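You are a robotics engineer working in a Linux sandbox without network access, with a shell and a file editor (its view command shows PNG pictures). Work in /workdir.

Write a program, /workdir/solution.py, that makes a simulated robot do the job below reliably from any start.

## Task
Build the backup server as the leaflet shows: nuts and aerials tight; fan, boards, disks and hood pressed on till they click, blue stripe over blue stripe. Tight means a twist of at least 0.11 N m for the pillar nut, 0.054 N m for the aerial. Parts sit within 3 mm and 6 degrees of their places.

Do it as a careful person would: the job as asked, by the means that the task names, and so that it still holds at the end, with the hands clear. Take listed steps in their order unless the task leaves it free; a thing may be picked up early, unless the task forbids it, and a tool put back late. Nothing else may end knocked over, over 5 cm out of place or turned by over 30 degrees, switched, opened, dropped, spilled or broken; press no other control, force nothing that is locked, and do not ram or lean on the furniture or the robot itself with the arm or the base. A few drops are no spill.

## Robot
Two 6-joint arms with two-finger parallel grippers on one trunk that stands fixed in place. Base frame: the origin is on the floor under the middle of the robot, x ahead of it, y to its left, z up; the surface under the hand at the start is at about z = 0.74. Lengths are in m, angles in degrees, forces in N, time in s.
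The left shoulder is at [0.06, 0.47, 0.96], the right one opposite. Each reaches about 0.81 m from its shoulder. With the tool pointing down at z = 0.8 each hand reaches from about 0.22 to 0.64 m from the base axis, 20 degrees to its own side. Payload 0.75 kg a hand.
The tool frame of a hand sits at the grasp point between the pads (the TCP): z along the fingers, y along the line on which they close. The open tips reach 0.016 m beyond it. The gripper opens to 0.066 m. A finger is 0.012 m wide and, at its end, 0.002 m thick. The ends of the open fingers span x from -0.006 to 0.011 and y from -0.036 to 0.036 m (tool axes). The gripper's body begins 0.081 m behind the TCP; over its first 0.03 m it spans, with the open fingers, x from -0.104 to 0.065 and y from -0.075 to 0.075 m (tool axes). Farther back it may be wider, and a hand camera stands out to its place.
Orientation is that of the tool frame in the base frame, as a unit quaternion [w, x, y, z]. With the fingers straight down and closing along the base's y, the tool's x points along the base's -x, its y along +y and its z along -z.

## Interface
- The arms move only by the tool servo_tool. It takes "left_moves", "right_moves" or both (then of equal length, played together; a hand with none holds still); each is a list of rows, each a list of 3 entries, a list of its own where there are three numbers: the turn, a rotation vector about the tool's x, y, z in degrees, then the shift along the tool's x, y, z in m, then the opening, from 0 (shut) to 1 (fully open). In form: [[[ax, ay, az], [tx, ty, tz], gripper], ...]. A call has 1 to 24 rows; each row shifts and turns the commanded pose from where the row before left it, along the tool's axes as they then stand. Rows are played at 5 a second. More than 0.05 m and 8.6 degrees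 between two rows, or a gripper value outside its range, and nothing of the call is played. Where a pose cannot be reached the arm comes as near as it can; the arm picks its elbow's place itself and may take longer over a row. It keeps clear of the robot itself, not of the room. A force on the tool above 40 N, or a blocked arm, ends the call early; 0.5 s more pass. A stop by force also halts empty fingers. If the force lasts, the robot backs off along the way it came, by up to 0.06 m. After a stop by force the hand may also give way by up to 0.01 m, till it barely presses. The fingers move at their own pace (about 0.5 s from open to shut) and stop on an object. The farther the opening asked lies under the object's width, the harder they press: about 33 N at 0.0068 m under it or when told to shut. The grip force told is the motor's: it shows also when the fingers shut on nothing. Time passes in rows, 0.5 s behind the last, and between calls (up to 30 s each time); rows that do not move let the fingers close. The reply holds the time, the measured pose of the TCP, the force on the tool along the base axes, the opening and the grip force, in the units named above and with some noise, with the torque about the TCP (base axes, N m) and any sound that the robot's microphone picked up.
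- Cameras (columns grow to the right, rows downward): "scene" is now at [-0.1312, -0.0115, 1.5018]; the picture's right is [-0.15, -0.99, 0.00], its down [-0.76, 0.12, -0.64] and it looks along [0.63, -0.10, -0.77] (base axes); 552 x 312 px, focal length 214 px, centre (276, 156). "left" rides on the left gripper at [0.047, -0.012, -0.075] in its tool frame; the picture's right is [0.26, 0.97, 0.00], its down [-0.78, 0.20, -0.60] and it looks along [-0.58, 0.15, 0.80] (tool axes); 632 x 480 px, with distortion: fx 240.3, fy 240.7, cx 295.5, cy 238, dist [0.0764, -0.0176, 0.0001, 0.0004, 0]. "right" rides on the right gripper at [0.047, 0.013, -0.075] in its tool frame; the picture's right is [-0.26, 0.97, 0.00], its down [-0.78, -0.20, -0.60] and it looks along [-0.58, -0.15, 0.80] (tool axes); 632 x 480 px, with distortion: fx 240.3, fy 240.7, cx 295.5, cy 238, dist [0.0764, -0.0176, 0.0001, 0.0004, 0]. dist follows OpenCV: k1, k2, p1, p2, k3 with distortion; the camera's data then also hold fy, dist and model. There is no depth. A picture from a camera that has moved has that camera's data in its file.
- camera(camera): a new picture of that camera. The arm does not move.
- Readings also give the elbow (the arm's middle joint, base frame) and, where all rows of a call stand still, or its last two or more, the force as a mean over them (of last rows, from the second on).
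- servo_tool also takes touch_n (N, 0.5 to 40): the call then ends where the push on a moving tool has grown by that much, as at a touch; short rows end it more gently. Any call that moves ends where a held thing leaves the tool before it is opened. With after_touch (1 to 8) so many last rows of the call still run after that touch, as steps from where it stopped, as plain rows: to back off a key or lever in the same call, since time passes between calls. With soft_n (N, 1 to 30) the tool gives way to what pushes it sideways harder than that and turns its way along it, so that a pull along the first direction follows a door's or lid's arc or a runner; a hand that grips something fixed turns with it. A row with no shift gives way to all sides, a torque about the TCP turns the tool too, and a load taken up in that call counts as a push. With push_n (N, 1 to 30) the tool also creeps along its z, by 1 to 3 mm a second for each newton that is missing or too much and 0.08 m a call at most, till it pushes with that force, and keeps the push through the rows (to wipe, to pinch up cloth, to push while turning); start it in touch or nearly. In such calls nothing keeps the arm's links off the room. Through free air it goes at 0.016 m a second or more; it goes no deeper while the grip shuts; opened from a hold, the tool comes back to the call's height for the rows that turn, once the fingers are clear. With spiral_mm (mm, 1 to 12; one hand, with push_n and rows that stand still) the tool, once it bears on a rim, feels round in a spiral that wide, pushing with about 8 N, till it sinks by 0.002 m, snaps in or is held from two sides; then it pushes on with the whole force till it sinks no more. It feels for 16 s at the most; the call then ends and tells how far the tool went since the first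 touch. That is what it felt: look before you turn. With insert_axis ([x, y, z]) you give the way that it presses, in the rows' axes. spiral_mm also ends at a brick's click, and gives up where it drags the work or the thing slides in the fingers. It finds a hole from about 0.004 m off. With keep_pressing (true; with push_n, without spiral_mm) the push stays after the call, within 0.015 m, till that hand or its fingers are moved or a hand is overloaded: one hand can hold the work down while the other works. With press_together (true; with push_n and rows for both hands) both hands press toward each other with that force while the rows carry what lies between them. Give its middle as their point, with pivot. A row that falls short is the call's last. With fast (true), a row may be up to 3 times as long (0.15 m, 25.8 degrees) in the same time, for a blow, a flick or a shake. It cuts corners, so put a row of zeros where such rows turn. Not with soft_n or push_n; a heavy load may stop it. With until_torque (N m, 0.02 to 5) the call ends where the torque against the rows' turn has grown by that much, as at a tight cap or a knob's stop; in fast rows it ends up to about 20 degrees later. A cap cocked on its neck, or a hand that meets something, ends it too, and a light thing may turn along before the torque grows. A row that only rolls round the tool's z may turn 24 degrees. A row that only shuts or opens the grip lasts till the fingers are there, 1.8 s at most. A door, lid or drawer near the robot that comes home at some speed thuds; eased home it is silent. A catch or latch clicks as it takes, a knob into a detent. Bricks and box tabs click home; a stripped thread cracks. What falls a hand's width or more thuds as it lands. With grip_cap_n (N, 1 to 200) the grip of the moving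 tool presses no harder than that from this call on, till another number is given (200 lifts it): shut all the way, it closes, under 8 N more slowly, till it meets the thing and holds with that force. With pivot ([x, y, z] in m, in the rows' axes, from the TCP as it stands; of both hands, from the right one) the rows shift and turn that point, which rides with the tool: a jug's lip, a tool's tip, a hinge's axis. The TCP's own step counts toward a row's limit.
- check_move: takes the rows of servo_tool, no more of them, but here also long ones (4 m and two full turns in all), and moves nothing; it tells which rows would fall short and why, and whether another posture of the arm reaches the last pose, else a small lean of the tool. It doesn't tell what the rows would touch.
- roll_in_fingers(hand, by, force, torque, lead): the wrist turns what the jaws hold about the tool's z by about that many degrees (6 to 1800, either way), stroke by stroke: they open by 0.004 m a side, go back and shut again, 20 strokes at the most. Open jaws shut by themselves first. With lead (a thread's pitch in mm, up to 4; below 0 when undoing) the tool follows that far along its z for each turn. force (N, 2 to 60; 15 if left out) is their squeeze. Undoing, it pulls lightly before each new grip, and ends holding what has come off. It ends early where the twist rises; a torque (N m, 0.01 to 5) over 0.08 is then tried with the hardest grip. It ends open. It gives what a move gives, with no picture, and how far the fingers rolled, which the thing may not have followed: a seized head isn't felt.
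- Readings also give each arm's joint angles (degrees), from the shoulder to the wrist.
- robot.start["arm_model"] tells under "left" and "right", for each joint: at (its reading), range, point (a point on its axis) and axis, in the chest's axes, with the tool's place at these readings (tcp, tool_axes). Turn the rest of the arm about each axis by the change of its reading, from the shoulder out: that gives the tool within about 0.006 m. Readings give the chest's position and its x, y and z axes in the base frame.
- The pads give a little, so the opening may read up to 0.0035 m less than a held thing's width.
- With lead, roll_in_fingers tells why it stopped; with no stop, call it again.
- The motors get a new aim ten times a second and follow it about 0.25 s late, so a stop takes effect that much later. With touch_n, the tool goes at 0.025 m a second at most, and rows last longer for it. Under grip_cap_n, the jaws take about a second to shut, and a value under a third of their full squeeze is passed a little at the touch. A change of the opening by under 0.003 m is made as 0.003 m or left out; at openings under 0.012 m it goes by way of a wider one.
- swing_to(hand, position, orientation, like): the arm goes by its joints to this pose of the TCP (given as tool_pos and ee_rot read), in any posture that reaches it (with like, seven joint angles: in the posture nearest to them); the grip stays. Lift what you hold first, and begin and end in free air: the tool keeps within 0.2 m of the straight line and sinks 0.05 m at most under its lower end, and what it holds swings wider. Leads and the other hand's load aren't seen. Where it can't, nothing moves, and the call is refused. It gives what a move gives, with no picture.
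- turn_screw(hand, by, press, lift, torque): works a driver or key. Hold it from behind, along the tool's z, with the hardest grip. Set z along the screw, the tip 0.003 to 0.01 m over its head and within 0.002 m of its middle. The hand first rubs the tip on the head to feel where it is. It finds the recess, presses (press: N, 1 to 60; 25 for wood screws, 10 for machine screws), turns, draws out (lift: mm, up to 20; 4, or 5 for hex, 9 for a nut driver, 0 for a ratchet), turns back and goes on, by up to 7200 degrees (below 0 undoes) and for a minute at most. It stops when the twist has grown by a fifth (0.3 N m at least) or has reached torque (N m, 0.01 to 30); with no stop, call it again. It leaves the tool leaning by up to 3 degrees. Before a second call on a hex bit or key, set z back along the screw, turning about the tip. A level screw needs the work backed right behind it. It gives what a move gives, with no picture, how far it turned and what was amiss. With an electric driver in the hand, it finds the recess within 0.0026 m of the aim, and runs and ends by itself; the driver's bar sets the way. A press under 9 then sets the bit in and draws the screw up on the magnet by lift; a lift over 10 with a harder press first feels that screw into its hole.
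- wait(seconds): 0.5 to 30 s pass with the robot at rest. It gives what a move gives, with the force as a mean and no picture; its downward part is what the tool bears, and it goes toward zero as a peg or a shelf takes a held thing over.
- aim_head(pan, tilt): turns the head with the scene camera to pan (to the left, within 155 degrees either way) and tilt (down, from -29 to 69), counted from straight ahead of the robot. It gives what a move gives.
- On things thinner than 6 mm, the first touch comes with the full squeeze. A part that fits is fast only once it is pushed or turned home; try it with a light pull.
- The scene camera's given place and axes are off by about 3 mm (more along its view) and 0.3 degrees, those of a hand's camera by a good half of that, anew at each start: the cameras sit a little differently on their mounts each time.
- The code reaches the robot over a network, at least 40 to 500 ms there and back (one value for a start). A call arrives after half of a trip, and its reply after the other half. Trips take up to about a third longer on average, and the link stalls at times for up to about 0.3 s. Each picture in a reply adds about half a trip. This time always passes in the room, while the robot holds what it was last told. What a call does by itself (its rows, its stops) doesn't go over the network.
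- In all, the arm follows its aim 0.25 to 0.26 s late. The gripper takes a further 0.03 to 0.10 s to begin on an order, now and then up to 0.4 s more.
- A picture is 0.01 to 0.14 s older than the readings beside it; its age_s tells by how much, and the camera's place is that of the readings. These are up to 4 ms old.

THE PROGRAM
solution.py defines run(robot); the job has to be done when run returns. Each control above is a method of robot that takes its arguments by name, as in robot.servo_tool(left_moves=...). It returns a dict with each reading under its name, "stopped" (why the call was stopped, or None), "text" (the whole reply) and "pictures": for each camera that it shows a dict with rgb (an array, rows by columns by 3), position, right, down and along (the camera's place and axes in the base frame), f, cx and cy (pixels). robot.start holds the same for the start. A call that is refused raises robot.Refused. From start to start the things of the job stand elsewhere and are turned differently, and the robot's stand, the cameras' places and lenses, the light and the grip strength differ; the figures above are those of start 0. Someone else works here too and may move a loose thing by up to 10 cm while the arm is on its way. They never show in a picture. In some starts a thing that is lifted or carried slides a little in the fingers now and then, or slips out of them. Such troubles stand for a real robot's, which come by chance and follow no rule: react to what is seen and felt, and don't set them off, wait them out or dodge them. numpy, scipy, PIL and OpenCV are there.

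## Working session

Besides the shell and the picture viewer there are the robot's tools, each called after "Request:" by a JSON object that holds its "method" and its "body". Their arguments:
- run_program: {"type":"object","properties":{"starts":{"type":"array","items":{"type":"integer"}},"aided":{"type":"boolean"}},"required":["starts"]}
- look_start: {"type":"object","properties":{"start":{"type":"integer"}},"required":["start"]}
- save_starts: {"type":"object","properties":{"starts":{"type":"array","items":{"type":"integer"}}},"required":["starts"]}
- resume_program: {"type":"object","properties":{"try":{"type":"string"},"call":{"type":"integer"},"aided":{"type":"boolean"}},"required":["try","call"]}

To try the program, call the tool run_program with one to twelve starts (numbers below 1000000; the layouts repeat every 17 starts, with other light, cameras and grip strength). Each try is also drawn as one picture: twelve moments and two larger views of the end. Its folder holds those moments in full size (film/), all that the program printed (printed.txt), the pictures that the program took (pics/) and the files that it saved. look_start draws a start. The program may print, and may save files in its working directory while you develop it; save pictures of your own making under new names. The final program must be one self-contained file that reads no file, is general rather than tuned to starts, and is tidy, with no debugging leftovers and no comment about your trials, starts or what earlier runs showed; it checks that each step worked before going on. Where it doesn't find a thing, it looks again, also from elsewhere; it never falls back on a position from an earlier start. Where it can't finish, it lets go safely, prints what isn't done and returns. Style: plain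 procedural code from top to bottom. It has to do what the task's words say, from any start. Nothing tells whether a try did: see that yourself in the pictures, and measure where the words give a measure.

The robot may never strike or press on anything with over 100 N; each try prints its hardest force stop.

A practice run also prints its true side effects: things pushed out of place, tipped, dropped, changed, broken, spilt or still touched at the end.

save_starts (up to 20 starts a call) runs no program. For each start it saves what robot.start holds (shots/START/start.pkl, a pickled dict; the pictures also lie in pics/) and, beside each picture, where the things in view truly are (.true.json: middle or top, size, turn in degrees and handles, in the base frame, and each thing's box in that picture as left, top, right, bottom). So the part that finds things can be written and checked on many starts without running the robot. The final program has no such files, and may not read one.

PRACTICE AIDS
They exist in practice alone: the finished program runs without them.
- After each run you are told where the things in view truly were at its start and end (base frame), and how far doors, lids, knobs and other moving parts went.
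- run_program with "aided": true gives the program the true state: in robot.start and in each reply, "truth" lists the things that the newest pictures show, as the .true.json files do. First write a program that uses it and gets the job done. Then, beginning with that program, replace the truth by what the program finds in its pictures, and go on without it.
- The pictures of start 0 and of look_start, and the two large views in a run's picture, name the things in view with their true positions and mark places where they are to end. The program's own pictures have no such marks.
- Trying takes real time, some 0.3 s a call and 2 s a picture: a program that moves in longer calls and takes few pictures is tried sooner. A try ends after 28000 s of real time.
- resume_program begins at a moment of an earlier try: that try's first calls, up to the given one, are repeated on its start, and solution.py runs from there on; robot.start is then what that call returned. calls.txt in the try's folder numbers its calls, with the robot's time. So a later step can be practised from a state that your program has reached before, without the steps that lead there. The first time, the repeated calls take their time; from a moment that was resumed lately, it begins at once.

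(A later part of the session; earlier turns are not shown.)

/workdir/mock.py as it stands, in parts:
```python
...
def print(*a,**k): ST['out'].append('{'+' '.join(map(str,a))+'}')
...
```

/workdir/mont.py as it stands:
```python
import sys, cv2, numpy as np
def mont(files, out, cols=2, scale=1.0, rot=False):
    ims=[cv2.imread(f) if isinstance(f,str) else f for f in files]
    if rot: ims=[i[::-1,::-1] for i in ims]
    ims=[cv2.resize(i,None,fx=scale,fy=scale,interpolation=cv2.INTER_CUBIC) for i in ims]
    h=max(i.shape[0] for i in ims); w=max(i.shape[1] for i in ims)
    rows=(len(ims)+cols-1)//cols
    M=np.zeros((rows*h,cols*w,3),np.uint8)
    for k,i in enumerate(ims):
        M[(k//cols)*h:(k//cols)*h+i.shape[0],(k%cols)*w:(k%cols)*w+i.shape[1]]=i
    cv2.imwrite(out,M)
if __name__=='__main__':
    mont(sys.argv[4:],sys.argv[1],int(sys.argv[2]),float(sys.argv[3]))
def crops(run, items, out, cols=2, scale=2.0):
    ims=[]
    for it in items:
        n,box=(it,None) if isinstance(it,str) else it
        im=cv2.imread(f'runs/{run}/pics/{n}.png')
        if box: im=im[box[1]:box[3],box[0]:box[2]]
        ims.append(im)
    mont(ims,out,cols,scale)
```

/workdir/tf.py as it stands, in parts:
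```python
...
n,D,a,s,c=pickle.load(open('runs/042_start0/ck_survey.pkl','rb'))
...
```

Request:
{"method": "run_program", "body": {"starts": [120,121,122,123,124,125,126,127,128,129,130,131]}}

```text
start 120: the program ran to its end; ended at 1683 s after 884 calls; force stops 0; side effects: none; picture: runs/059_start120/film.png
truly, at the start (base frame, m): server case middle [0.557, -0.016, 0.757], turned -83.0 degrees; processor middle [0.338, -0.078, 0.764], turned -98.0 degrees; heat sink middle [0.387, 0.008, 0.753], turned -95.0 degrees; pillar nut middle [0.323, -0.147, 0.761], turned 60.0 degrees; pillar nut middle [0.353, -0.249, 0.747], turned -175.0 degrees; cooling fan middle [0.372, 0.125, 0.746], turned -19.0 degrees; memory module middle [0.462, 0.257, 0.769], turned -95.0 degrees; memory module middle [0.458, 0.213, 0.769], turned -95.0 degrees; wireless card middle [0.397, 0.241, 0.77], turned -95.0 degrees; hard disk middle [0.578, 0.247, 0.789], turned -95.0 degrees; hard disk middle [0.575, 0.203, 0.789], turned -95.0 degrees; server hood middle [0.524, -0.247, 0.792], turned 2.0 degrees; aerial middle [0.319, -0.214, 0.796], turned -98.0 degrees; aerial middle [0.312, -0.258, 0.796], turned -98.0 degrees; peg holder middle [0.326, -0.164, 0.751], turned -98.0 degrees; slotted holder middle [0.509, 0.231, 0.754], turned -95.0 degrees
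truly, at the end (base frame, m): server case middle [0.357, 0.065, 0.757], turned -110.0 degrees; server hood middle [0.357, 0.065, 0.802], turned -110.0 degrees; aerial middle [0.432, 0.118, 0.882], turned 10.0 degrees; aerial middle [0.381, -0.023, 0.882], turned -34.0 degrees; brown pizza box left front ear middle [0.378, 0.531, 0.741], turned to -0.0 degrees (shut 90.0, open 0.0); webcam middle [0.425, 0.375, 0.749], turned -6.0 degrees; brown pizza box left side middle [0.378, 0.638, 0.741], turned to -0.0 degrees (shut 90.0, open 0.0); brown pizza box inner wall middle [0.485, 0.474, 0.741], turned to -0.0 degrees (shut 90.0, open 0.0); brown pizza box wall top middle [0.485, 0.502, 0.741], turned to -0.0 degrees (shut 90.0, open 0.0); brown pizza box front wall middle [0.485, 0.531, 0.741], turned to -0.0 degrees (shut 90.0, open 0.0); brown pizza box middle [0.485, 0.638, 0.741], turned 0.0 degrees; usb hub middle [0.555, 0.38, 0.748], turned 5.0 degrees; peg holder middle [0.324, -0.166, 0.751], turned -99.0 degrees; brown pizza box right front ear middle [0.592, 0.531, 0.741], turned to -0.0 degrees (shut 90.0, open 0.0); slotted holder middle [0.509, 0.231, 0.754], turned -95.0 degrees
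truly, parts that move: brown pizza box left front ear turns from 90 (shut) to 0 (open) degrees: -0 at the start, -0 to -0 on the way, -0 at the end; brown pizza box left side turns from 90 (shut) to 0 (open) degrees: -0 at the start, -0 to -0 on the way, -0 at the end; brown pizza box inner wall turns from 90 (shut) to 0 (open) degrees: -0 at the start, -0 to -0 on the way, -0 at the end; brown pizza box wall top turns from 90 (shut) to 0 (open) degrees: -0 at the start, -0 to -0 on the way, -0 at the end; brown pizza box front wall turns from 90 (shut) to 0 (open) degrees: -0 at the start, -0 to -0 on the way, -0 at the end; brown pizza box right front ear turns from 90 (shut) to 0 (open) degrees: -0 at the start, -0 to -0 on the way, -0 at the end
Setback with the hood: the hood is not where it was
The server is built.

start 121: the program ran to its end; ended at 1732 s after 906 calls; force stops 0; side effects: none; picture: runs/059_start121/film.png
truly, at the start (base frame, m): server case middle [0.599, 0.05, 0.757], turned 0.0 degrees; processor middle [0.357, -0.026, 0.764], turned -88.0 degrees; heat sink middle [0.442, 0.122, 0.753], turned -6.0 degrees; pillar nut middle [0.567, 0.16, 0.747], turned 75.0 degrees; pillar nut middle [0.338, 0.152, 0.747], turned -118.0 degrees; cooling fan middle [0.365, 0.057, 0.746], turned 8.0 degrees; memory module middle [0.487, 0.291, 0.769], turned -84.0 degrees; memory module middle [0.492, 0.247, 0.769], turned -84.0 degrees; wireless card middle [0.427, 0.263, 0.77], turned -84.0 degrees; hard disk middle [0.604, 0.302, 0.789], turned -84.0 degrees; hard disk middle [0.608, 0.258, 0.789], turned -84.0 degrees; server hood middle [0.569, -0.158, 0.792], turned -23.0 degrees; aerial middle [0.361, -0.163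, 0.796], turned -88.0 degrees; aerial middle [0.363, -0.208, 0.796], turned -88.0 degrees; peg holder middle [0.36, -0.113, 0.751], turned -88.0 degrees; slotted holder middle [0.539, 0.274, 0.754], turned -84.0 degrees
truly, at the end (base frame, m): server case middle [0.399, 0.121, 0.757], turned 62.0 degrees; server hood middle [0.399, 0.121, 0.802], turned 62.0 degrees; aerial middle [0.318, 0.079, 0.882], turned 46.0 degrees; aerial middle [0.389, 0.211, 0.882], turned -27.0 degrees; brown pizza box left front ear middle [0.428, 0.581, 0.741], turned to -0.0 degrees (shut 90.0, open 0.0); webcam middle [0.475, 0.425, 0.749], turned -6.0 degrees; brown pizza box inner wall middle [0.535, 0.524, 0.741], turned to -0.0 degrees (shut 90.0, open 0.0); brown pizza box left side middle [0.428, 0.688, 0.741], turned to -0.0 degrees (shut 90.0, open 0.0); brown pizza box wall top middle [0.535, 0.552, 0.741], turned to -0.0 degrees (shut 90.0, open 0.0); brown pizza box front wall middle [0.535, 0.581, 0.741], turned to -0.0 degrees (shut 90.0, open 0.0); slotted holder middle [0.541, 0.279, 0.754], turned -87.0 degrees; usb hub middle [0.605, 0.43, 0.748], turned 5.0 degrees
truly, parts that move: brown pizza box left front ear turns from 90 (shut) to 0 (open) degrees: -0 at the start, -0 to -0 on the way, -0 at the end; brown pizza box inner wall turns from 90 (shut) to 0 (open) degrees: -0 at the start, -0 to -0 on the way, -0 at the end; brown pizza box left side turns from 90 (shut) to 0 (open) degrees: -0 at the start, -0 to -0 on the way, -0 at the end; brown pizza box wall top turns from 90 (shut) to 0 (open) degrees: -0 at the start, -0 to -0 on the way, -0 at the end; brown pizza box front wall turns from 90 (shut) to 0 (open) degrees: -0 at the start, -0 to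 -0 on the way, -0 at the end
The server is built.

start 122: the program ran to its end; ended at 1862 s after 898 calls; force stops 0; side effects: none; picture: runs/059_start122/film.png
truly, at the start (base frame, m): server case middle [0.547, 0.045, 0.757], turned -92.0 degrees; processor middle [0.318, -0.053, 0.764], turned -82.0 degrees; heat sink middle [0.342, 0.106, 0.753], turned -90.0 degrees; pillar nut middle [0.394, 0.161, 0.747], turned -158.0 degrees; pillar nut middle [0.382, -0.191, 0.747], turned 4.0 degrees; cooling fan middle [0.413, -0.054, 0.746], turned -97.0 degrees; memory module middle [0.431, 0.277, 0.769], turned -95.0 degrees; memory module middle [0.427, 0.233, 0.769], turned -95.0 degrees; wireless card middle [0.366, 0.261, 0.77], turned -95.0 degrees; hard disk middle [0.547, 0.266, 0.789], turned -95.0 degrees; hard disk middle [0.543, 0.223, 0.789], turned -95.0 degrees; server hood middle [0.544, -0.185, 0.792], turned -5.0 degrees; aerial middle [0.338, -0.189, 0.796], turned -82.0 degrees; aerial middle [0.344, -0.234, 0.796], turned -82.0 degrees; peg holder middle [0.331, -0.14, 0.751], turned -82.0 degrees; slotted holder middle [0.478, 0.251, 0.754], turned -95.0 degrees
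truly, at the end (base frame, m): server case middle [0.361, 0.067, 0.757], turned -6.0 degrees; server hood middle [0.361, 0.067, 0.802], turned -6.0 degrees; aerial middle [0.292, 0.126, 0.882], turned 99.0 degrees; aerial middle [0.441, 0.111, 0.882], turned -146.0 degrees; webcam middle [0.425, 0.425, 0.749], turned -6.0 degrees; brown pizza box left front ear middle [0.378, 0.581, 0.741], turned to -0.0 degrees (shut 90.0, open 0.0); brown pizza box inner wall middle [0.485, 0.524, 0.741], turned to -0.0 degrees (shut 90.0, open 0.0); brown pizza box wall top middle [0.485, 0.552, 0.741], turned to -0.0 degrees (shut 90.0, open 0.0); brown pizza box front wall middle [0.485, 0.581, 0.741], turned to -0.0 degrees (shut 90.0, open 0.0); brown pizza box left side middle [0.378, 0.688, 0.741], turned to -0.0 degrees (shut 90.0, open 0.0); usb hub middle [0.555, 0.43, 0.748], turned 5.0 degrees; slotted holder middle [0.477, 0.251, 0.754], turned -95.0 degrees; brown pizza box middle [0.485, 0.688, 0.741], turned 0.0 degrees; peg holder middle [0.331, -0.142, 0.751], turned -82.0 degrees; brown pizza box right front ear middle [0.592, 0.581, 0.741], turned to -0.0 degrees (shut 90.0, open 0.0)
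truly, parts that move: brown pizza box left front ear turns from 90 (shut) to 0 (open) degrees: -0 at the start, -0 to -0 on the way, -0 at the end; brown pizza box inner wall turns from 90 (shut) to 0 (open) degrees: -0 at the start, -0 to -0 on the way, -0 at the end; brown pizza box wall top turns from 90 (shut) to 0 (open) degrees: -0 at the start, -0 to -0 on the way, -0 at the end; brown pizza box front wall turns from 90 (shut) to 0 (open) degrees: -0 at the start, -0 to -0 on the way, -0 at the end; brown pizza box left side turns from 90 (shut) to 0 (open) degrees: -0 at the start, -0 to -0 on the way, -0 at the end; brown pizza box right front ear turns from 90 (shut) to 0 (open) degrees: -0 at the start, -0 to -0 on the way, -0 at the end
Setback with the heat sink: the heat sink is not where it was
The server is built.

start 123: the program ran to its end; ended at 1413 s after 843 calls; force stops 0; side effects: none; picture: runs/059_start123/film.png
truly, at the start (base frame, m): server case middle [0.478, 0.067, 0.757], turned 92.0 degrees; processor middle [0.351, 0.012, 0.764], turned -89.0 degrees; heat sink middle [0.339, 0.17, 0.753], turned -162.0 degrees; pillar nut middle [0.308, -0.23, 0.747], turned 170.0 degrees; pillar nut middle [0.294, -0.178, 0.747], turned -96.0 degrees; cooling fan middle [0.319, 0.28, 0.746], turned -115.0 degrees; memory module middle [0.456, 0.328, 0.769], turned -95.0 degrees; memory module middle [0.452, 0.284, 0.769], turned -95.0 degrees; wireless card middle [0.391, 0.312, 0.77], turned -95.0 degrees; hard disk middle [0.573, 0.317, 0.789], turned -95.0 degrees; hard disk middle [0.568, 0.273, 0.789], turned -95.0 degrees; server hood middle [0.536, -0.127, 0.792], turned 0.0 degrees; aerial middle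 [0.354, -0.125, 0.796], turned -89.0 degrees; aerial middle [0.355, -0.17, 0.796], turned -89.0 degrees; peg holder middle [0.353, -0.075, 0.751], turned -89.0 degrees; slotted holder middle [0.503, 0.301, 0.754], turned -95.0 degrees
truly, at the end (base frame, m): server case middle [0.412, 0.151, 0.757], turned 59.0 degrees; server hood middle [0.412, 0.151, 0.802], turned 59.0 degrees; aerial middle [0.329, 0.114, 0.882], turned 91.0 degrees; aerial middle [0.407, 0.242, 0.882], turned -62.0 degrees; webcam middle [0.425, 0.475, 0.749], turned -6.0 degrees; brown pizza box left front ear middle [0.378, 0.631, 0.741], turned to -0.0 degrees (shut 90.0, open 0.0); brown pizza box inner wall middle [0.485, 0.574, 0.741], turned to -0.0 degrees (shut 90.0, open 0.0); brown pizza box wall top middle [0.485, 0.602, 0.741], turned to -0.0 degrees (shut 90.0, open 0.0); brown pizza box front wall middle [0.485, 0.631, 0.741], turned to -0.0 degrees (shut 90.0, open 0.0); usb hub middle [0.555, 0.48, 0.748], turned 5.0 degrees; slotted holder middle [0.504, 0.306, 0.754], turned -97.0 degrees; brown pizza box left side middle [0.378, 0.738, 0.741], turned to -0.0 degrees (shut 90.0, open 0.0)
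truly, parts that move: brown pizza box left front ear turns from 90 (shut) to 0 (open) degrees: -0 at the start, -0 to -0 on the way, -0 at the end; brown pizza box inner wall turns from 90 (shut) to 0 (open) degrees: -0 at the start, -0 to -0 on the way, -0 at the end; brown pizza box wall top turns from 90 (shut) to 0 (open) degrees: -0 at the start, -0 to -0 on the way, -0 at the end; brown pizza box front wall turns from 90 (shut) to 0 (open) degrees: -0 at the start, -0 to -0 on the way, -0 at the end; brown pizza box left side turns from 90 (shut) to 0 (open) degrees: -0 at the start, -0 to -0 on the way, -0 at the end
The server is built.

start 124: the program ran to its end; ended at 753 s after 407 calls; force stops 0; side effects: none; picture: runs/059_start124/film.png
truly, at the start (base frame, m): server case middle [0.603, -0.029, 0.757], turned -95.0 degrees; processor middle [0.416, -0.109, 0.764], turned -96.0 degrees; heat sink middle [0.6, 0.295, 0.753], turned 91.0 degrees; pillar nut middle [0.335, -0.102, 0.747], turned 130.0 degrees; pillar nut middle [0.358, -0.288, 0.753], turned 172.0 degrees; cooling fan middle [0.406, 0.032, 0.746], turned -148.0 degrees; memory module middle [0.417, 0.21, 0.769], turned -90.0 degrees; memory module middle [0.417, 0.166, 0.769], turned -90.0 degrees; wireless card middle [0.354, 0.188, 0.77], turned -90.0 degrees; hard disk middle [0.534, 0.21, 0.789], turned -90.0 degrees; hard disk middle [0.534, 0.166, 0.789], turned -90.0 degrees; server hood middle [0.568, -0.236, 0.792], turned -7.0 degrees; aerial middle [0.402, -0.245, 0.796], turned -96.0 degrees; aerial middle [0.398, -0.29, 0.796], turned -96.0 degrees; peg holder middle [0.407, -0.195, 0.751], turned -96.0 degrees; slotted holder middle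 [0.467, 0.188, 0.754], turned -90.0 degrees
truly, at the end (base frame, m): server case middle [0.422, 0.044, 0.757], turned 8.0 degrees; heat sink middle [0.39, 0.038, 0.775], turned -172.0 degrees; pillar nut middle [0.373, 0.001, 0.765], turned 116.0 degrees; pillar nut middle [0.358, -0.288, 0.753], turned 172.0 degrees; cooling fan middle [0.45, 0.293, 0.746], turned -165.0 degrees; memory module middle [0.417, 0.21, 0.769], turned -90.0 degrees; memory module middle [0.417, 0.166, 0.769], turned -90.0 degrees; wireless card middle [0.354, 0.188, 0.77], turned -90.0 degrees; hard disk middle [0.534, 0.21, 0.789], turned -90.0 degrees; hard disk middle [0.534, 0.166, 0.789], turned -90.0 degrees; server hood middle [0.568, -0.236, 0.792], turned -7.0 degrees; aerial middle [0.402, -0.245, 0.796], turned -96.0 degrees; aerial middle [0.398, -0.29, 0.796], turned -96.0 degrees; brown pizza box left front ear middle [0.428, 0.531, 0.741], turned to -0.0 degrees (shut 90.0, open 0.0); webcam middle [0.475, 0.375, 0.749], turned -6.0 degrees; brown pizza box left side middle [0.428, 0.638, 0.741], turned to -0.0 degrees (shut 90.0, open 0.0)
truly, parts that move: brown pizza box left front ear turns from 90 (shut) to 0 (open) degrees: -0 at the start, -0 to -0 on the way, -0 at the end; brown pizza box left side turns from 90 (shut) to 0 (open) degrees: -0 at the start, -0 to -0 on the way, -0 at the end; brown pizza box inner wall turns from 90 (shut) to 0 (open) degrees: -0 at the start, -0 to -0 on the way, -0 at the end; brown pizza box wall top turns from 90 (shut) to 0 (open) degrees: -0 at the start, -0 to -0 on the way, -0 at the end; brown pizza box front wall turns from 90 (shut) to 0 (open) degrees: -0 at the start, -0 to -0 on the way, -0 at the end
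Setback with the processor: the case is not where it was
Setback with the heat sink: the heat sink is not where it was
Setback with the nut 1: the nut 1 is not where it was
Setback with the nut 1: the nut 1 is not where it was
Setback with the nut 1: no grip leads the nut 1 to its seat
Setback with the nut 1: no grip leads the nut 1 to its seat
Setback with the nut 1: no grip leads the nut 1 to its seat
Setback with the nut 1: no grip leads the nut 1 to its seat
Setback with the nut 1: no grip leads the nut 1 to its seat
Setback with the nut 1: no grip leads the nut 1 to its seat
Setback with the nut 1: no grip leads the nut 1 to its seat
Setback with the nut 1: no grip leads the nut 1 to its seat
Not done: nut 1, nut 2, fan, wireless card, memory 1, memory 2, disk 1, disk 2, hood, aerial 1, aerial 2

start 125: the program ran to its end; ended at 1442 s after 885 calls; force stops 0; side effects: none; picture: runs/059_start125/film.png
truly, at the start (base frame, m): server case middle [0.448, 0.027, 0.757], turned -95.0 degrees; processor middle [0.224, -0.019, 0.764], turned -93.0 degrees; heat sink middle [0.301, 0.097, 0.753], turned 161.0 degrees; pillar nut middle [0.301, 0.011, 0.747], turned 133.0 degrees; pillar nut middle [0.276, -0.096, 0.747], turned 67.0 degrees; cooling fan middle [0.321, -0.05, 0.746], turned 87.0 degrees; memory module middle [0.324, 0.255, 0.769], turned -95.0 degrees; memory module middle [0.32, 0.211, 0.769], turned -95.0 degrees; hard disk middle [0.441, 0.244, 0.789], turned -95.0 degrees; hard disk middle [0.437, 0.201, 0.789], turned -95.0 degrees; server hood middle [0.438, -0.191, 0.792], turned 7.0 degrees; aerial middle [0.216, -0.156, 0.796], turned -93.0 degrees; aerial middle [0.214, -0.201, 0.796], turned -93.0 degrees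; slotted holder middle [0.372, 0.229, 0.754], turned -95.0 degrees; peg holder middle [0.219, -0.106, 0.751], turned -93.0 degrees; usb hub middle [0.455, 0.43, 0.748], turned 5.0 degrees
truly, at the end (base frame, m): server case middle [0.332, 0.011, 0.757], turned -94.0 degrees; server hood middle [0.332, 0.011, 0.802], turned -94.0 degrees; aerial middle [0.389, 0.082, 0.882], turned 101.0 degrees; aerial middle [0.378, -0.067, 0.882], turned 131.0 degrees; webcam middle [0.325, 0.425, 0.749], turned -6.0 degrees; brown pizza box left front ear middle [0.278, 0.581, 0.741], turned to -0.0 degrees (shut 90.0, open 0.0); brown pizza box inner wall middle [0.385, 0.524, 0.741], turned to -0.0 degrees (shut 90.0, open 0.0); brown pizza box wall top middle [0.385, 0.552, 0.741], turned to -0.0 degrees (shut 90.0, open 0.0); brown pizza box front wall middle [0.385, 0.581, 0.741], turned to -0.0 degrees (shut 90.0, open 0.0); usb hub middle [0.455, 0.43, 0.748], turned 5.0 degrees; brown pizza box left side middle [0.278, 0.688, 0.741], turned to -0.0 degrees (shut 90.0, open 0.0); brown pizza box right front ear middle [0.492, 0.581, 0.741], turned to -0.0 degrees (shut 90.0, open 0.0); brown pizza box middle [0.385, 0.688, 0.741], turned 0.0 degrees; slotted holder middle [0.372, 0.229, 0.754], turned -95.0 degrees; brown pizza box right side middle [0.492, 0.688, 0.741], turned to -0.0 degrees (shut 90.0, open 0.0); brown pizza box left back ear middle [0.278, 0.795, 0.741], turned to 0.0 degrees (shut 90.0, open 0.0)
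truly, parts that move: brown pizza box left front ear turns from 90 (shut) to 0 (open) degrees: -0 at the start, -0 to -0 on the way, -0 at the end; brown pizza box inner wall turns from 90 (shut) to 0 (open) degrees: -0 at the start, -0 to -0 on the way, -0 at the end; brown pizza box wall top turns from 90 (shut) to 0 (open) degrees: -0 at the start, -0 to -0 on the way, -0 at the end; brown pizza box front wall turns from 90 (shut) to 0 (open) degrees: -0 at the start, -0 to -0 on the way, -0 at the end; brown pizza box left side turns from 90 (shut) to 0 (open) degrees: -0 at the start, -0 to -0 on the way, -0 at the end; brown pizza box right front ear turns from 90 (shut) to 0 (open) degrees: -0 at the start, -0 to -0 on the way, -0 at the end; brown pizza box right side turns from 90 (shut) to 0 (open) degrees: -0 at the start, -0 to -0 on the way, -0 at the end; brown pizza box left back ear turns from 90 (shut) to 0 (open) degrees: 0 at the start, 0 to 0 on the way, 0 at the end
The server is built.

start 126: the program ran to its end; ended at 1700 s after 939 calls; force stops 0; side effects: none; picture: runs/059_start126/film.png
truly, at the start (base frame, m): server case middle [0.562, 0.002, 0.757], turned -85.0 degrees; processor middle [0.317, -0.055, 0.764], turned -82.0 degrees; heat sink middle [0.334, 0.054, 0.753], turned 38.0 degrees; pillar nut middle [0.342, -0.137, 0.761], turned -24.0 degrees; pillar nut middle [0.391, -0.328, 0.747], turned -117.0 degrees; cooling fan middle [0.318, 0.191, 0.746], turned -98.0 degrees; memory module middle [0.461, 0.222, 0.769], turned -87.0 degrees; memory module middle [0.463, 0.178, 0.769], turned -87.0 degrees; wireless card middle [0.399, 0.196, 0.77], turned -87.0 degrees; hard disk middle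 [0.578, 0.228, 0.789], turned -87.0 degrees; hard disk middle [0.58, 0.184, 0.789], turned -87.0 degrees; server hood middle [0.543, -0.24, 0.792], turned 6.0 degrees; aerial middle [0.335, -0.19, 0.796], turned -82.0 degrees; aerial middle [0.341, -0.235, 0.796], turned -82.0 degrees; peg holder middle [0.329, -0.141, 0.751], turned -82.0 degrees; slotted holder middle [0.512, 0.202, 0.754], turned -87.0 degrees
truly, at the end (base frame, m): server case middle [0.357, 0.077, 0.757], turned -1.0 degrees; server hood middle [0.357, 0.077, 0.802], turned -1.0 degrees; aerial middle [0.283, 0.131, 0.882], turned 74.0 degrees; aerial middle [0.433, 0.128, 0.882], turned 57.0 degrees; brown pizza box left front ear middle [0.378, 0.531, 0.741], turned to -0.0 degrees (shut 90.0, open 0.0); webcam middle [0.425, 0.375, 0.749], turned -6.0 degrees; brown pizza box left side middle [0.378, 0.638, 0.741], turned to -0.0 degrees (shut 90.0, open 0.0); brown pizza box inner wall middle [0.485, 0.474, 0.741], turned to -0.0 degrees (shut 90.0, open 0.0); brown pizza box wall top middle [0.485, 0.502, 0.741], turned to -0.0 degrees (shut 90.0, open 0.0); brown pizza box front wall middle [0.485, 0.531, 0.741], turned to -0.0 degrees (shut 90.0, open 0.0); brown pizza box middle [0.485, 0.638, 0.741], turned 0.0 degrees; usb hub middle [0.555, 0.38, 0.748], turned 5.0 degrees; brown pizza box left back ear middle [0.378, 0.745, 0.741], turned to 0.0 degrees (shut 90.0, open 0.0); brown pizza box right front ear middle [0.592, 0.531, 0.741], turned to -0.0 degrees (shut 90.0, open 0.0); peg holder middle [0.328, -0.142, 0.751], turned -83.0 degrees
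truly, parts that move: brown pizza box left front ear turns from 90 (shut) to 0 (open) degrees: -0 at the start, -0 to -0 on the way, -0 at the end; brown pizza box left side turns from 90 (shut) to 0 (open) degrees: -0 at the start, -0 to -0 on the way, -0 at the end; brown pizza box inner wall turns from 90 (shut) to 0 (open) degrees: -0 at the start, -0 to -0 on the way, -0 at the end; brown pizza box wall top turns from 90 (shut) to 0 (open) degrees: -0 at the start, -0 to -0 on the way, -0 at the end; brown pizza box front wall turns from 90 (shut) to 0 (open) degrees: -0 at the start, -0 to -0 on the way, -0 at the end; brown pizza box left back ear turns from 90 (shut) to 0 (open) degrees: 0 at the start, 0 to 0 on the way, 0 at the end; brown pizza box right front ear turns from 90 (shut) to 0 (open) degrees: -0 at the start, -0 to -0 on the way, -0 at the end
Setback with the processor: the processor is not where it was
The server is built.

start 127: the program ran to its end; ended at 1611 s after 892 calls; force stops 0; side effects: none; picture: runs/059_start127/film.png
truly, at the start (base frame, m): server case middle [0.551, 0.131, 0.757], turned -82.0 degrees; processor middle [0.315, 0.025, 0.764], turned -83.0 degrees; heat sink middle [0.363, 0.243, 0.753], turned -78.0 degrees; pillar nut middle [0.379, -0.088, 0.747], turned -18.0 degrees; cooling fan middle [0.374, 0.162, 0.746], turned -83.0 degrees; memory module middle [0.438, 0.399, 0.769], turned -87.0 degrees; memory module middle [0.44, 0.355, 0.769], turned -87.0 degrees; wireless card middle [0.376, 0.373, 0.77], turned -87.0 degrees; hard disk middle [0.555, 0.405, 0.789], turned -87.0 degrees; hard disk middle [0.557, 0.361, 0.789], turned -87.0 degrees; server hood middle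 [0.54, -0.095, 0.792], turned 0.0 degrees; aerial middle [0.332, -0.111, 0.796], turned -83.0 degrees; aerial middle [0.338, -0.155, 0.796], turned -83.0 degrees; peg holder middle [0.326, -0.061, 0.751], turned -83.0 degrees; slotted holder middle [0.489, 0.379, 0.754], turned -87.0 degrees; webcam middle [0.425, 0.525, 0.749], turned -6.0 degrees
truly, at the end (base frame, m): server case middle [0.418, 0.135, 0.757], turned 17.0 degrees; server hood middle [0.418, 0.135, 0.802], turned 17.0 degrees; aerial middle [0.331, 0.163, 0.882], turned 12.0 degrees; aerial middle [0.474, 0.207, 0.882], turned -88.0 degrees; webcam middle [0.425, 0.525, 0.749], turned -6.0 degrees; slotted holder middle [0.489, 0.379, 0.754], turned -87.0 degrees; brown pizza box left front ear middle [0.378, 0.681, 0.741], turned to -0.0 degrees (shut 90.0, open 0.0); brown pizza box inner wall middle [0.485, 0.624, 0.741], turned to -0.0 degrees (shut 90.0, open 0.0); usb hub middle [0.555, 0.53, 0.748], turned 5.0 degrees; brown pizza box wall top middle [0.485, 0.652, 0.741], turned to -0.0 degrees (shut 90.0, open 0.0); brown pizza box front wall middle [0.485, 0.681, 0.741], turned to -0.0 degrees (shut 90.0, open 0.0)
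truly, parts that move: brown pizza box inner wall turns from 90 (shut) to 0 (open) degrees: -0 at the start, -0 to -0 on the way, -0 at the end; brown pizza box left front ear turns from 90 (shut) to 0 (open) degrees: -0 at the start, -0 to -0 on the way, -0 at the end; brown pizza box wall top turns from 90 (shut) to 0 (open) degrees: -0 at the start, -0 to -0 on the way, -0 at the end; brown pizza box front wall turns from 90 (shut) to 0 (open) degrees: -0 at the start, -0 to -0 on the way, -0 at the end
Setback with the nut 1: the nut 1 is not where it was
The server is built.

start 128: the program ran to its end; ended at 1530 s after 829 calls; force stops 0; side effects: none; picture: runs/059_start128/film.png
truly, at the start (base frame, m): server case middle [0.487, 0.055, 0.757], turned -79.0 degrees; processor middle [0.308, -0.07, 0.764], turned -96.0 degrees; heat sink middle [0.302, 0.138, 0.753], turned -105.0 degrees; pillar nut middle [0.358, 0.041, 0.747], turned -159.0 degrees; cooling fan middle [0.268, 0.045, 0.746], turned -111.0 degrees; memory module middle [0.34, 0.284, 0.769], turned -97.0 degrees; memory module middle [0.334, 0.241, 0.769], turned -97.0 degrees; wireless card middle [0.274, 0.27, 0.77], turned -97.0 degrees; hard disk middle [0.456, 0.271, 0.789], turned -97.0 degrees; hard disk middle [0.451, 0.227, 0.789], turned -97.0 degrees; server hood middle [0.47, -0.177, 0.792], turned 175.0 degrees; aerial middle [0.294, -0.207, 0.796], turned -96.0 degrees; aerial middle [0.29, -0.251, 0.796], turned -96.0 degrees; slotted holder middle [0.386, 0.257, 0.754], turned -97.0 degrees; peg holder middle [0.299, -0.157, 0.751], turned -96.0 degrees; webcam middle [0.375, 0.425, 0.749], turned -6.0 degrees
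truly, at the end (base frame, m): server case middle [0.357, 0.064, 0.757], turned -127.0 degrees; server hood middle [0.357, 0.064, 0.802], turned -127.0 degrees; aerial middle [0.444, 0.093, 0.882], turned -126.0 degrees; aerial middle [0.355, -0.027, 0.882], turned 33.0 degrees; webcam middle [0.375, 0.425, 0.749], turned -6.0 degrees; brown pizza box left front ear middle [0.328, 0.581, 0.741], turned to -0.0 degrees (shut 90.0, open 0.0); brown pizza box inner wall middle [0.435, 0.524, 0.741], turned to -0.0 degrees (shut 90.0, open 0.0); brown pizza box wall top middle [0.435, 0.552, 0.741], turned to -0.0 degrees (shut 90.0, open 0.0); brown pizza box front wall middle [0.435, 0.581, 0.741], turned to -0.0 degrees (shut 90.0, open 0.0); brown pizza box left side middle [0.328, 0.688, 0.741], turned to -0.0 degrees (shut 90.0, open 0.0); usb hub middle [0.505, 0.43, 0.748], turned 5.0 degrees; slotted holder middle [0.386, 0.257, 0.754], turned -97.0 degrees; brown pizza box middle [0.435, 0.688, 0.741], turned 0.0 degrees; brown pizza box right front ear middle [0.542, 0.581, 0.741], turned to -0.0 degrees (shut 90.0, open 0.0); peg holder middle [0.3, -0.157, 0.751], turned -95.0 degrees; brown pizza box left back ear middle [0.328, 0.795, 0.741], turned to 0.0 degrees (shut 90.0, open 0.0)
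truly, parts that move: brown pizza box left front ear turns from 90 (shut) to 0 (open) degrees: -0 at the start, -0 to -0 on the way, -0 at the end; brown pizza box inner wall turns from 90 (shut) to 0 (open) degrees: -0 at the start, -0 to -0 on the way, -0 at the end; brown pizza box wall top turns from 90 (shut) to 0 (open) degrees: -0 at the start, -0 to -0 on the way, -0 at the end; brown pizza box front wall turns from 90 (shut) to 0 (open) degrees: -0 at the start, -0 to -0 on the way, -0 at the end; brown pizza box left side turns from 90 (shut) to 0 (open) degrees: -0 at the start, -0 to -0 on the way, -0 at the end; brown pizza box right front ear turns from 90 (shut) to 0 (open) degrees: -0 at the start, -0 to -0 on the way, -0 at the end; brown pizza box left back ear turns from 90 (shut) to 0 (open) degrees: 0 at the start, 0 to 0 on the way, 0 at the end
The server is built.

start 129: the program ran to its end; ended at 1650 s after 942 calls; force stops 0; side effects: none; picture: runs/059_start129/film.png
truly, at the start (base frame, m): server case middle [0.449, 0.006, 0.757], turned 0.0 degrees; processor middle [0.233, -0.073, 0.764], turned -80.0 degrees; heat sink middle [0.255, 0.1, 0.753], turned 95.0 degrees; pillar nut middle [0.54, -0.119, 0.747], turned 69.0 degrees; pillar nut middle [0.21, -0.209, 0.747], turned 170.0 degrees; cooling fan middle [0.24, 0.018, 0.746], turned 142.0 degrees; memory module middle [0.336, 0.235, 0.769], turned -95.0 degrees; memory module middle [0.333, 0.191, 0.769], turned -95.0 degrees; wireless card middle [0.271, 0.218, 0.77], turned -95.0 degrees; hard disk middle [0.453, 0.226, 0.789], turned -95.0 degrees; hard disk middle [0.449, 0.182, 0.789], turned -95.0 degrees; server hood middle [0.404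, -0.201, 0.792], turned 102.0 degrees; aerial middle [0.255, -0.208, 0.796], turned -80.0 degrees; aerial middle [0.263, -0.252, 0.796], turned -80.0 degrees; slotted holder middle [0.384, 0.209, 0.754], turned -95.0 degrees; peg holder middle [0.247, -0.159, 0.751], turned -80.0 degrees
truly, at the end (base frame, m): server hood middle [0.324, 0.028, 0.802], turned 29.0 degrees; aerial middle [0.234, 0.038, 0.882], turned 70.0 degrees; aerial middle [0.365, 0.109, 0.882], turned -167.0 degrees; brown pizza box left front ear middle [0.278, 0.531, 0.741], turned to -0.0 degrees (shut 90.0, open 0.0); webcam middle [0.325, 0.375, 0.749], turned -6.0 degrees; brown pizza box inner wall middle [0.385, 0.474, 0.741], turned to -0.0 degrees (shut 90.0, open 0.0); brown pizza box wall top middle [0.385, 0.502, 0.741], turned to -0.0 degrees (shut 90.0, open 0.0); brown pizza box front wall middle [0.385, 0.531, 0.741], turned to -0.0 degrees (shut 90.0, open 0.0); brown pizza box left side middle [0.278, 0.638, 0.741], turned to -0.0 degrees (shut 90.0, open 0.0); usb hub middle [0.455, 0.38, 0.748], turned 5.0 degrees; brown pizza box middle [0.385, 0.638, 0.741], turned 0.0 degrees; brown pizza box right front ear middle [0.492, 0.531, 0.741], turned to -0.0 degrees (shut 90.0, open 0.0); brown pizza box right side middle [0.492, 0.638, 0.741], turned to -0.0 degrees (shut 90.0, open 0.0); brown pizza box left back ear middle [0.278, 0.745, 0.741], turned to 0.0 degrees (shut 90.0, open 0.0); slotted holder middle [0.384, 0.211, 0.754], turned -95.0 degrees; peg holder middle [0.262, -0.189, 0.751], turned -71.0 degrees
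truly, parts that move: brown pizza box left front ear turns from 90 (shut) to 0 (open) degrees: -0 at the start, -0 to -0 on the way, -0 at the end; brown pizza box inner wall turns from 90 (shut) to 0 (open) degrees: -0 at the start, -0 to -0 on the way, -0 at the end; brown pizza box wall top turns from 90 (shut) to 0 (open) degrees: -0 at the start, -0 to -0 on the way, -0 at the end; brown pizza box front wall turns from 90 (shut) to 0 (open) degrees: -0 at the start, -0 to -0 on the way, -0 at the end; brown pizza box left side turns from 90 (shut) to 0 (open) degrees: -0 at the start, -0 to -0 on the way, -0 at the end; brown pizza box right front ear turns from 90 (shut) to 0 (open) degrees: -0 at the start, -0 to -0 on the way, -0 at the end; brown pizza box right side turns from 90 (shut) to 0 (open) degrees: -0 at the start, -0 to -0 on the way, -0 at the end; brown pizza box left back ear turns from 90 (shut) to 0 (open) degrees: 0 at the start, 0 to 0 on the way, 0 at the end
Setback with the processor: the fan is not where it was
The server is built.

start 130: the program ran to its end; ended at 1467 s after 871 calls; force stops 0; side effects: none; picture: runs/059_start130/film.png
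truly, at the start (base frame, m): server case middle [0.526, 0.024, 0.757], turned -92.0 degrees; processor middle [0.3, -0.076, 0.764], turned -87.0 degrees; heat sink middle [0.3, 0.107, 0.753], turned -88.0 degrees; pillar nut middle [0.272, 0.22, 0.747], turned 148.0 degrees; pillar nut middle [0.237, 0.202, 0.747], turned -156.0 degrees; cooling fan middle [0.311, -0.007, 0.746], turned -86.0 degrees; memory module middle [0.401, 0.262, 0.769], turned -79.0 degrees; memory module middle [0.41, 0.219, 0.769], turned -79.0 degrees; wireless card middle [0.344, 0.228, 0.77], turned -79.0 degrees; hard disk middle [0.516, 0.284, 0.789], turned -79.0 degrees; hard disk middle [0.525, 0.241, 0.789], turned -79.0 degrees; server hood middle [0.48, -0.185, 0.792], turned -1.0 degrees; aerial middle [0.307, -0.213, 0.796], turned -87.0 degrees; aerial middle [0.31, -0.258, 0.796], turned -87.0 degrees; peg holder middle [0.305, -0.163, 0.751], turned -87.0 degrees; slotted holder middle [0.454, 0.25, 0.754], turned -79.0 degrees
truly, at the end (base frame, m): server case middle [0.354, 0.072, 0.757], turned -112.0 degrees; server hood middle [0.354, 0.072, 0.802], turned -112.0 degrees; aerial middle [0.43, 0.123, 0.882], turned 54.0 degrees; aerial middle [0.375, -0.017, 0.882], turned 38.0 degrees; webcam middle [0.375, 0.425, 0.749], turned -6.0 degrees; brown pizza box left front ear middle [0.328, 0.581, 0.741], turned to -0.0 degrees (shut 90.0, open 0.0); brown pizza box inner wall middle [0.435, 0.524, 0.741], turned to -0.0 degrees (shut 90.0, open 0.0); brown pizza box wall top middle [0.435, 0.552, 0.741], turned to -0.0 degrees (shut 90.0, open 0.0); brown pizza box front wall middle [0.435, 0.581, 0.741], turned to -0.0 degrees (shut 90.0, open 0.0); usb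 hub middle [0.505, 0.43, 0.748], turned 5.0 degrees; brown pizza box left side middle [0.328, 0.688, 0.741], turned to -0.0 degrees (shut 90.0, open 0.0); slotted holder middle [0.453, 0.254, 0.754], turned -81.0 degrees; brown pizza box middle [0.435, 0.688, 0.741], turned 0.0 degrees; brown pizza box right front ear middle [0.542, 0.581, 0.741], turned to -0.0 degrees (shut 90.0, open 0.0); peg holder middle [0.304, -0.163, 0.751], turned -87.0 degrees; brown pizza box left back ear middle [0.328, 0.795, 0.741], turned to 0.0 degrees (shut 90.0, open 0.0)
truly, parts that move: brown pizza box left front ear turns from 90 (shut) to 0 (open) degrees: -0 at the start, -0 to -0 on the way, -0 at the end; brown pizza box inner wall turns from 90 (shut) to 0 (open) degrees: -0 at the start, -0 to -0 on the way, -0 at the end; brown pizza box wall top turns from 90 (shut) to 0 (open) degrees: -0 at the start, -0 to -0 on the way, -0 at the end; brown pizza box front wall turns from 90 (shut) to 0 (open) degrees: -0 at the start, -0 to -0 on the way, -0 at the end; brown pizza box left side turns from 90 (shut) to 0 (open) degrees: -0 at the start, -0 to -0 on the way, -0 at the end; brown pizza box right front ear turns from 90 (shut) to 0 (open) degrees: -0 at the start, -0 to -0 on the way, -0 at the end; brown pizza box left back ear turns from 90 (shut) to 0 (open) degrees: 0 at the start, 0 to 0 on the way, 0 at the end
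The server is built.

start 131: the program ran to its end; ended at 1834 s after 947 calls; force stops 0; side effects: none; picture: runs/059_start131/film.png
truly, at the start (base frame, m): server case middle [0.492, 0.134, 0.757], turned -85.0 degrees; processor middle [0.306, 0.035, 0.764], turned -86.0 degrees; heat sink middle [0.267, 0.197, 0.753], turned -176.0 degrees; pillar nut middle [0.339, 0.163, 0.747], turned 179.0 degrees; pillar nut middle [0.238, 0.071, 0.747], turned 48.0 degrees; cooling fan middle [0.363, 0.129, 0.746], turned 173.0 degrees; memory module middle [0.395, 0.339, 0.769], turned -78.0 degrees; memory module middle [0.404, 0.296, 0.769], turned -78.0 degrees; wireless card middle [0.337, 0.304, 0.77], turned -78.0 degrees; hard disk middle [0.509, 0.362, 0.789], turned -78.0 degrees; hard disk middle [0.518, 0.319, 0.789], turned -78.0 degrees; server hood middle [0.475, -0.072, 0.792], turned 6.0 degrees; aerial middle [0.316, -0.102, 0.796], turned -86.0 degrees; aerial middle [0.319, -0.146, 0.796], turned -86.0 degrees; peg holder middle [0.312, -0.052, 0.751], turned -86.0 degrees; webcam middle [0.375, 0.525, 0.749], turned -6.0 degrees
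truly, at the end (base frame, m): server case middle [0.421, 0.164, 0.757], turned 27.0 degrees; server hood middle [0.421, 0.164, 0.802], turned 27.0 degrees; aerial middle [0.331, 0.176, 0.882], turned -86.0 degrees; aerial middle [0.464, 0.245, 0.882], turned 65.0 degrees; webcam middle [0.375, 0.525, 0.749], turned -6.0 degrees; slotted holder middle [0.447, 0.327, 0.754], turned -78.0 degrees; brown pizza box left front ear middle [0.328, 0.681, 0.741], turned to -0.0 degrees (shut 90.0, open 0.0); brown pizza box inner wall middle [0.435, 0.624, 0.741], turned to -0.0 degrees (shut 90.0, open 0.0); usb hub middle [0.505, 0.53, 0.748], turned 5.0 degrees; brown pizza box wall top middle [0.435, 0.652, 0.741], turned to -0.0 degrees (shut 90.0, open 0.0); brown pizza box front wall middle [0.435, 0.681, 0.741], turned to -0.0 degrees (shut 90.0, open 0.0); brown pizza box left side middle [0.328, 0.788, 0.741], turned to -0.0 degrees (shut 90.0, open 0.0); brown pizza box right front ear middle [0.542, 0.681, 0.741], turned to -0.0 degrees (shut 90.0, open 0.0)
truly, parts that move: brown pizza box left front ear turns from 90 (shut) to 0 (open) degrees: -0 at the start, -0 to -0 on the way, -0 at the end; brown pizza box inner wall turns from 90 (shut) to 0 (open) degrees: -0 at the start, -0 to -0 on the way, -0 at the end; brown pizza box wall top turns from 90 (shut) to 0 (open) degrees: -0 at the start, -0 to -0 on the way, -0 at the end; brown pizza box front wall turns from 90 (shut) to 0 (open) degrees: -0 at the start, -0 to -0 on the way, -0 at the end; brown pizza box left side turns from 90 (shut) to 0 (open) degrees: -0 at the start, -0 to -0 on the way, -0 at the end; brown pizza box right front ear turns from 90 (shut) to 0 (open) degrees: -0 at the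 start, -0 to -0 on the way, -0 at the end
Setback with the processor: the fan is not where it was
Setback with the hood: the case is not where it was
Setback with the hood: the case is not where it was
The server is built.
```

```bash
cd /workdir; cat runs/059_start124/printed.txt | head -20; grep -n "left the tool\|stopped" runs/059_start124/calls.txt | head; sed -n 1,5p runs/059_start124/calls.txt | cut -c1-200; ls runs/059_start124/pics | wc -l
```

```text
Setback with the processor: the case is not where it was
Setback with the heat sink: the heat sink is not where it was
Setback with the nut 1: the nut 1 is not where it was
Setback with the nut 1: the nut 1 is not where it was
Setback with the nut 1: no grip leads the nut 1 to its seat
Setback with the nut 1: no grip leads the nut 1 to its seat
Setback with the nut 1: no grip leads the nut 1 to its seat
Setback with the nut 1: no grip leads the nut 1 to its seat
Setback with the nut 1: no grip leads the nut 1 to its seat
Setback with the nut 1: no grip leads the nut 1 to its seat
Setback with the nut 1: no grip leads the nut 1 to its seat
Setback with the nut 1: no grip leads the nut 1 to its seat
Not done: nut 1, nut 2, fan, wireless card, memory 1, memory 2, disk 1, disk 2, hood, aerial 1, aerial 2
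1 0.8 s swing_to
2 1.8 s swing_to
3 5.5 s servo_tool
4 6.4 s swing_to
5 7.5 s servo_tool
184
```

View /workdir/runs/059_start124/film.png

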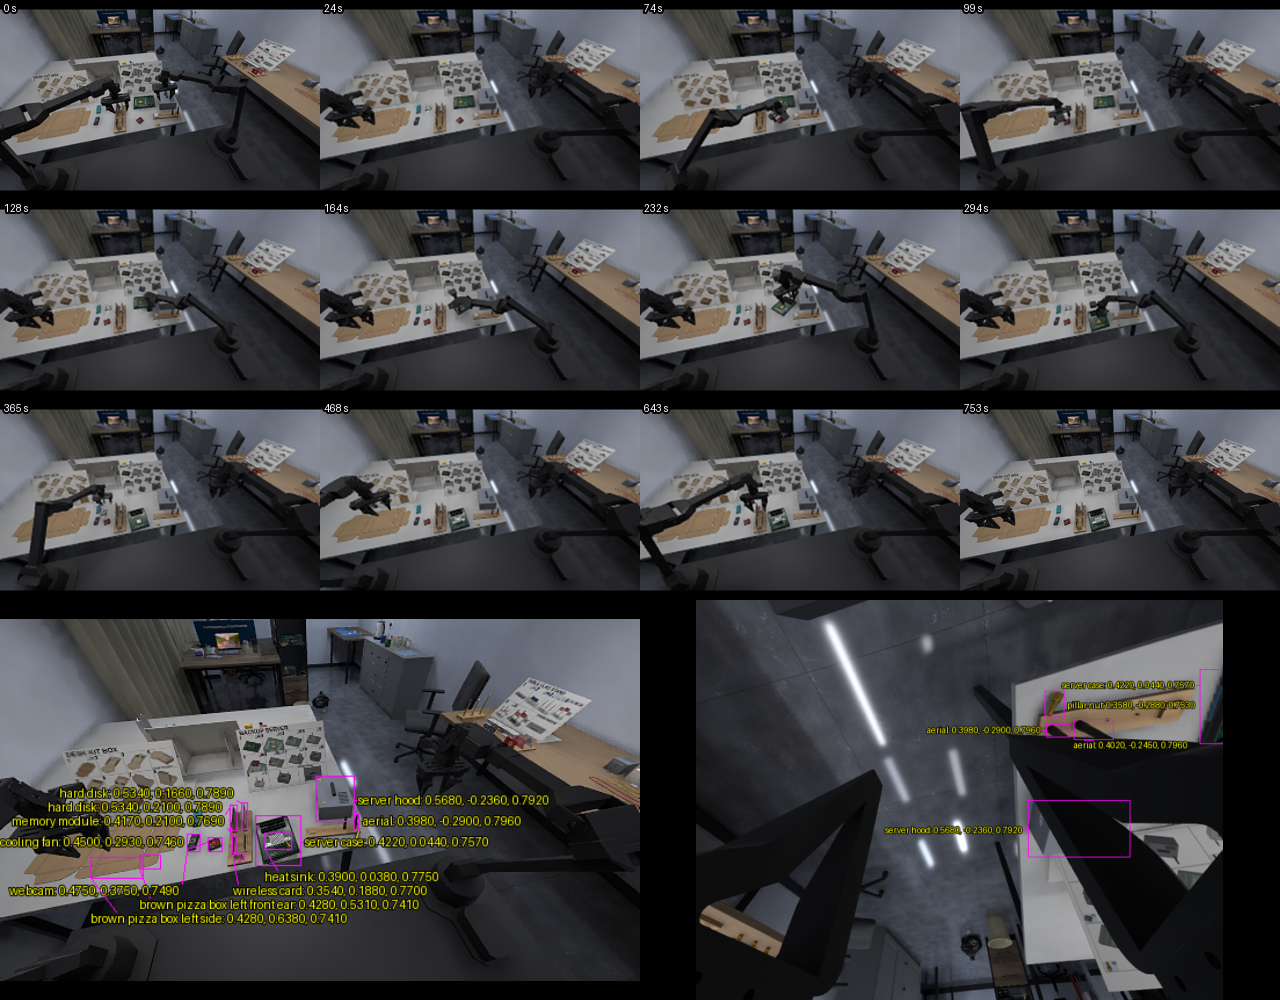

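```bash
cd /workdir && ls runs/059_start124/film; ls runs/059_start124/pics | head -120 | tr '\n' ' '; sed -n 60,135p runs/059_start124/calls.txt | tr '\n' ';'
```

```text
00_0s.png
01_24s.png
02_74s.png
03_99s.png
04_128s.png
05_164s.png
06_232s.png
07_294s.png
08_365s.png
09_468s.png
10_643s.png
11_753s.png
000_left.json 000_left.png 000_right.json 000_right.png 000_scene.json 000_scene.png 009_left.json 009_left.png 013_left.json 013_left.png 017_left.json 017_left.png 020_left.json 020_left.png 028_right.json 028_right.png 031_right.json 031_right.png 035_right.json 035_right.png 045_left.json 045_left.png 048_left.json 048_left.png 054_left.json 054_left.png 058_left.json 058_left.png 067_left.json 067_left.png 078_right.json 078_right.png 080_right.json 080_right.png 087_right.json 087_right.png 090_right.json 090_right.png 092_right.json 092_right.png 094_right.json 094_right.png 100_right.json 100_right.png 107_right.json 107_right.png 109_right.json 109_right.png 123_right.json 123_right.png 125_right.json 125_right.png 138_left.json 138_left.png 141_left.json 141_left.png 144_left.json 144_left.png 148_left.json 148_left.png 154_right.json 154_right.png 158_right.json 158_right.png 161_right.json 161_right.png 169_right.json 169_right.png 171_right.json 171_right.png 177_right.json 177_right.png 179_right.json 179_right.png 181_right.json 181_right.png 183_right.json 183_right.png 186_right.json 186_right.png 188_right.json 188_right.png 190_right.json 190_right.png 192_right.json 192_right.png 194_right.json 194_right.png 200_right.json 200_right.png 206_right.json 206_right.png 208_right.json 208_right.png 214_right.json 214_right.png 220_right.json 220_right.png 222_right.json 222_right.png 230_right.json 230_right.png 238_left.json 238_left.png 242_left.json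 242_left.png 245_left.json 245_left.png 248_left.json 248_left.png 251_left.json 251_left.png 258_right.json 258_right.png 261_right.json 261_right.png 264_right.json 264_right.png 271_left.json 271_left.png 60 122.3 s swing_to;61 122.5 s camera;62 124.4 s servo_tool;63 124.6 s camera;64 126.7 s servo_tool;65 128.1 s servo_tool;66 129.4 s servo_tool;67 130.7 s servo_tool;68 133.3 s servo_tool;69 133.5 s camera;70 136.3 s servo_tool;71 136.5 s camera;72 139.2 s servo_tool;73 139.5 s camera;74 142.3 s servo_tool;75 142.5 s camera;76 144.8 s servo_tool;77 146.0 s servo_tool;78 147.3 s servo_tool;79 150.2 s servo_tool;80 150.4 s camera;81 152.6 s servo_tool;82 158.2 s servo_tool;83 163.7 s servo_tool;84 164.7 s swing_to;85 164.8 s camera;86 166.8 s servo_tool;87 167.0 s camera;88 168.5 s servo_tool;89 170.2 s servo_tool;90 171.8 s servo_tool;91 173.3 s servo_tool;92 174.8 s servo_tool;93 176.3 s servo_tool;94 177.6 s servo_tool;95 179.0 s servo_tool;96 180.3 s servo_tool;97 181.8 s servo_tool;98 184.3 s servo_tool;99 184.5 s camera;100 187.4 s servo_tool;101 187.6 s camera;102 190.5 s servo_tool;103 191.4 s swing_to;104 192.7 s servo_tool;105 195.3 s servo_tool;106 200.9 s servo_tool;107 202.8 s servo_tool;108 203.7 s swing_to;109 205.0 s servo_tool;110 208.8 s servo_tool;111 209.7 s swing_to;112 209.9 s camera;113 212.0 s servo_tool;114 212.9 s swing_to;115 213.1 s camera;116 216.2 s servo_tool;117 217.1 s swing_to;118 217.3 s camera;119 219.3 s servo_tool;120 220.2 s swing_to;121 220.4 s camera;122 222.9 s servo_tool;123 223.8 s swing_to;124 225.3 s servo_tool;125 229.1 s servo_tool;126 230.0 s swing_to;127 230.2 s camera;128 232.3 s servo_tool;129 233.3 s swing_to;130 233.6 s camera;131 235.8 s servo_tool;132 236.7 s swing_to;133 236.9 s camera;134 241.0 s servo_tool;135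 241.9 s swing_to;
```

```bash
cd /workdir && python3 - <<'E'
import cv2,glob
from mont import mont
r='runs/059_start124/'
ims=[cv2.imread(r+'film/06_232s.png')]
print(ims[0].shape)
for n in ('107_right','109_right','123_right','125_right','154_right','158_right','161_right','169_right'):
    im=cv2.imread(r+'pics/'+n+'.png'); cv2.putText(im,n,(5,25),0,0.8,(0,255,255),2); ims.append(im)
ims=[cv2.resize(i,(474,360)) for i in ims]
mont(ims,'v/a.png',3)
E
```

```text
(400, 640, 3)
```

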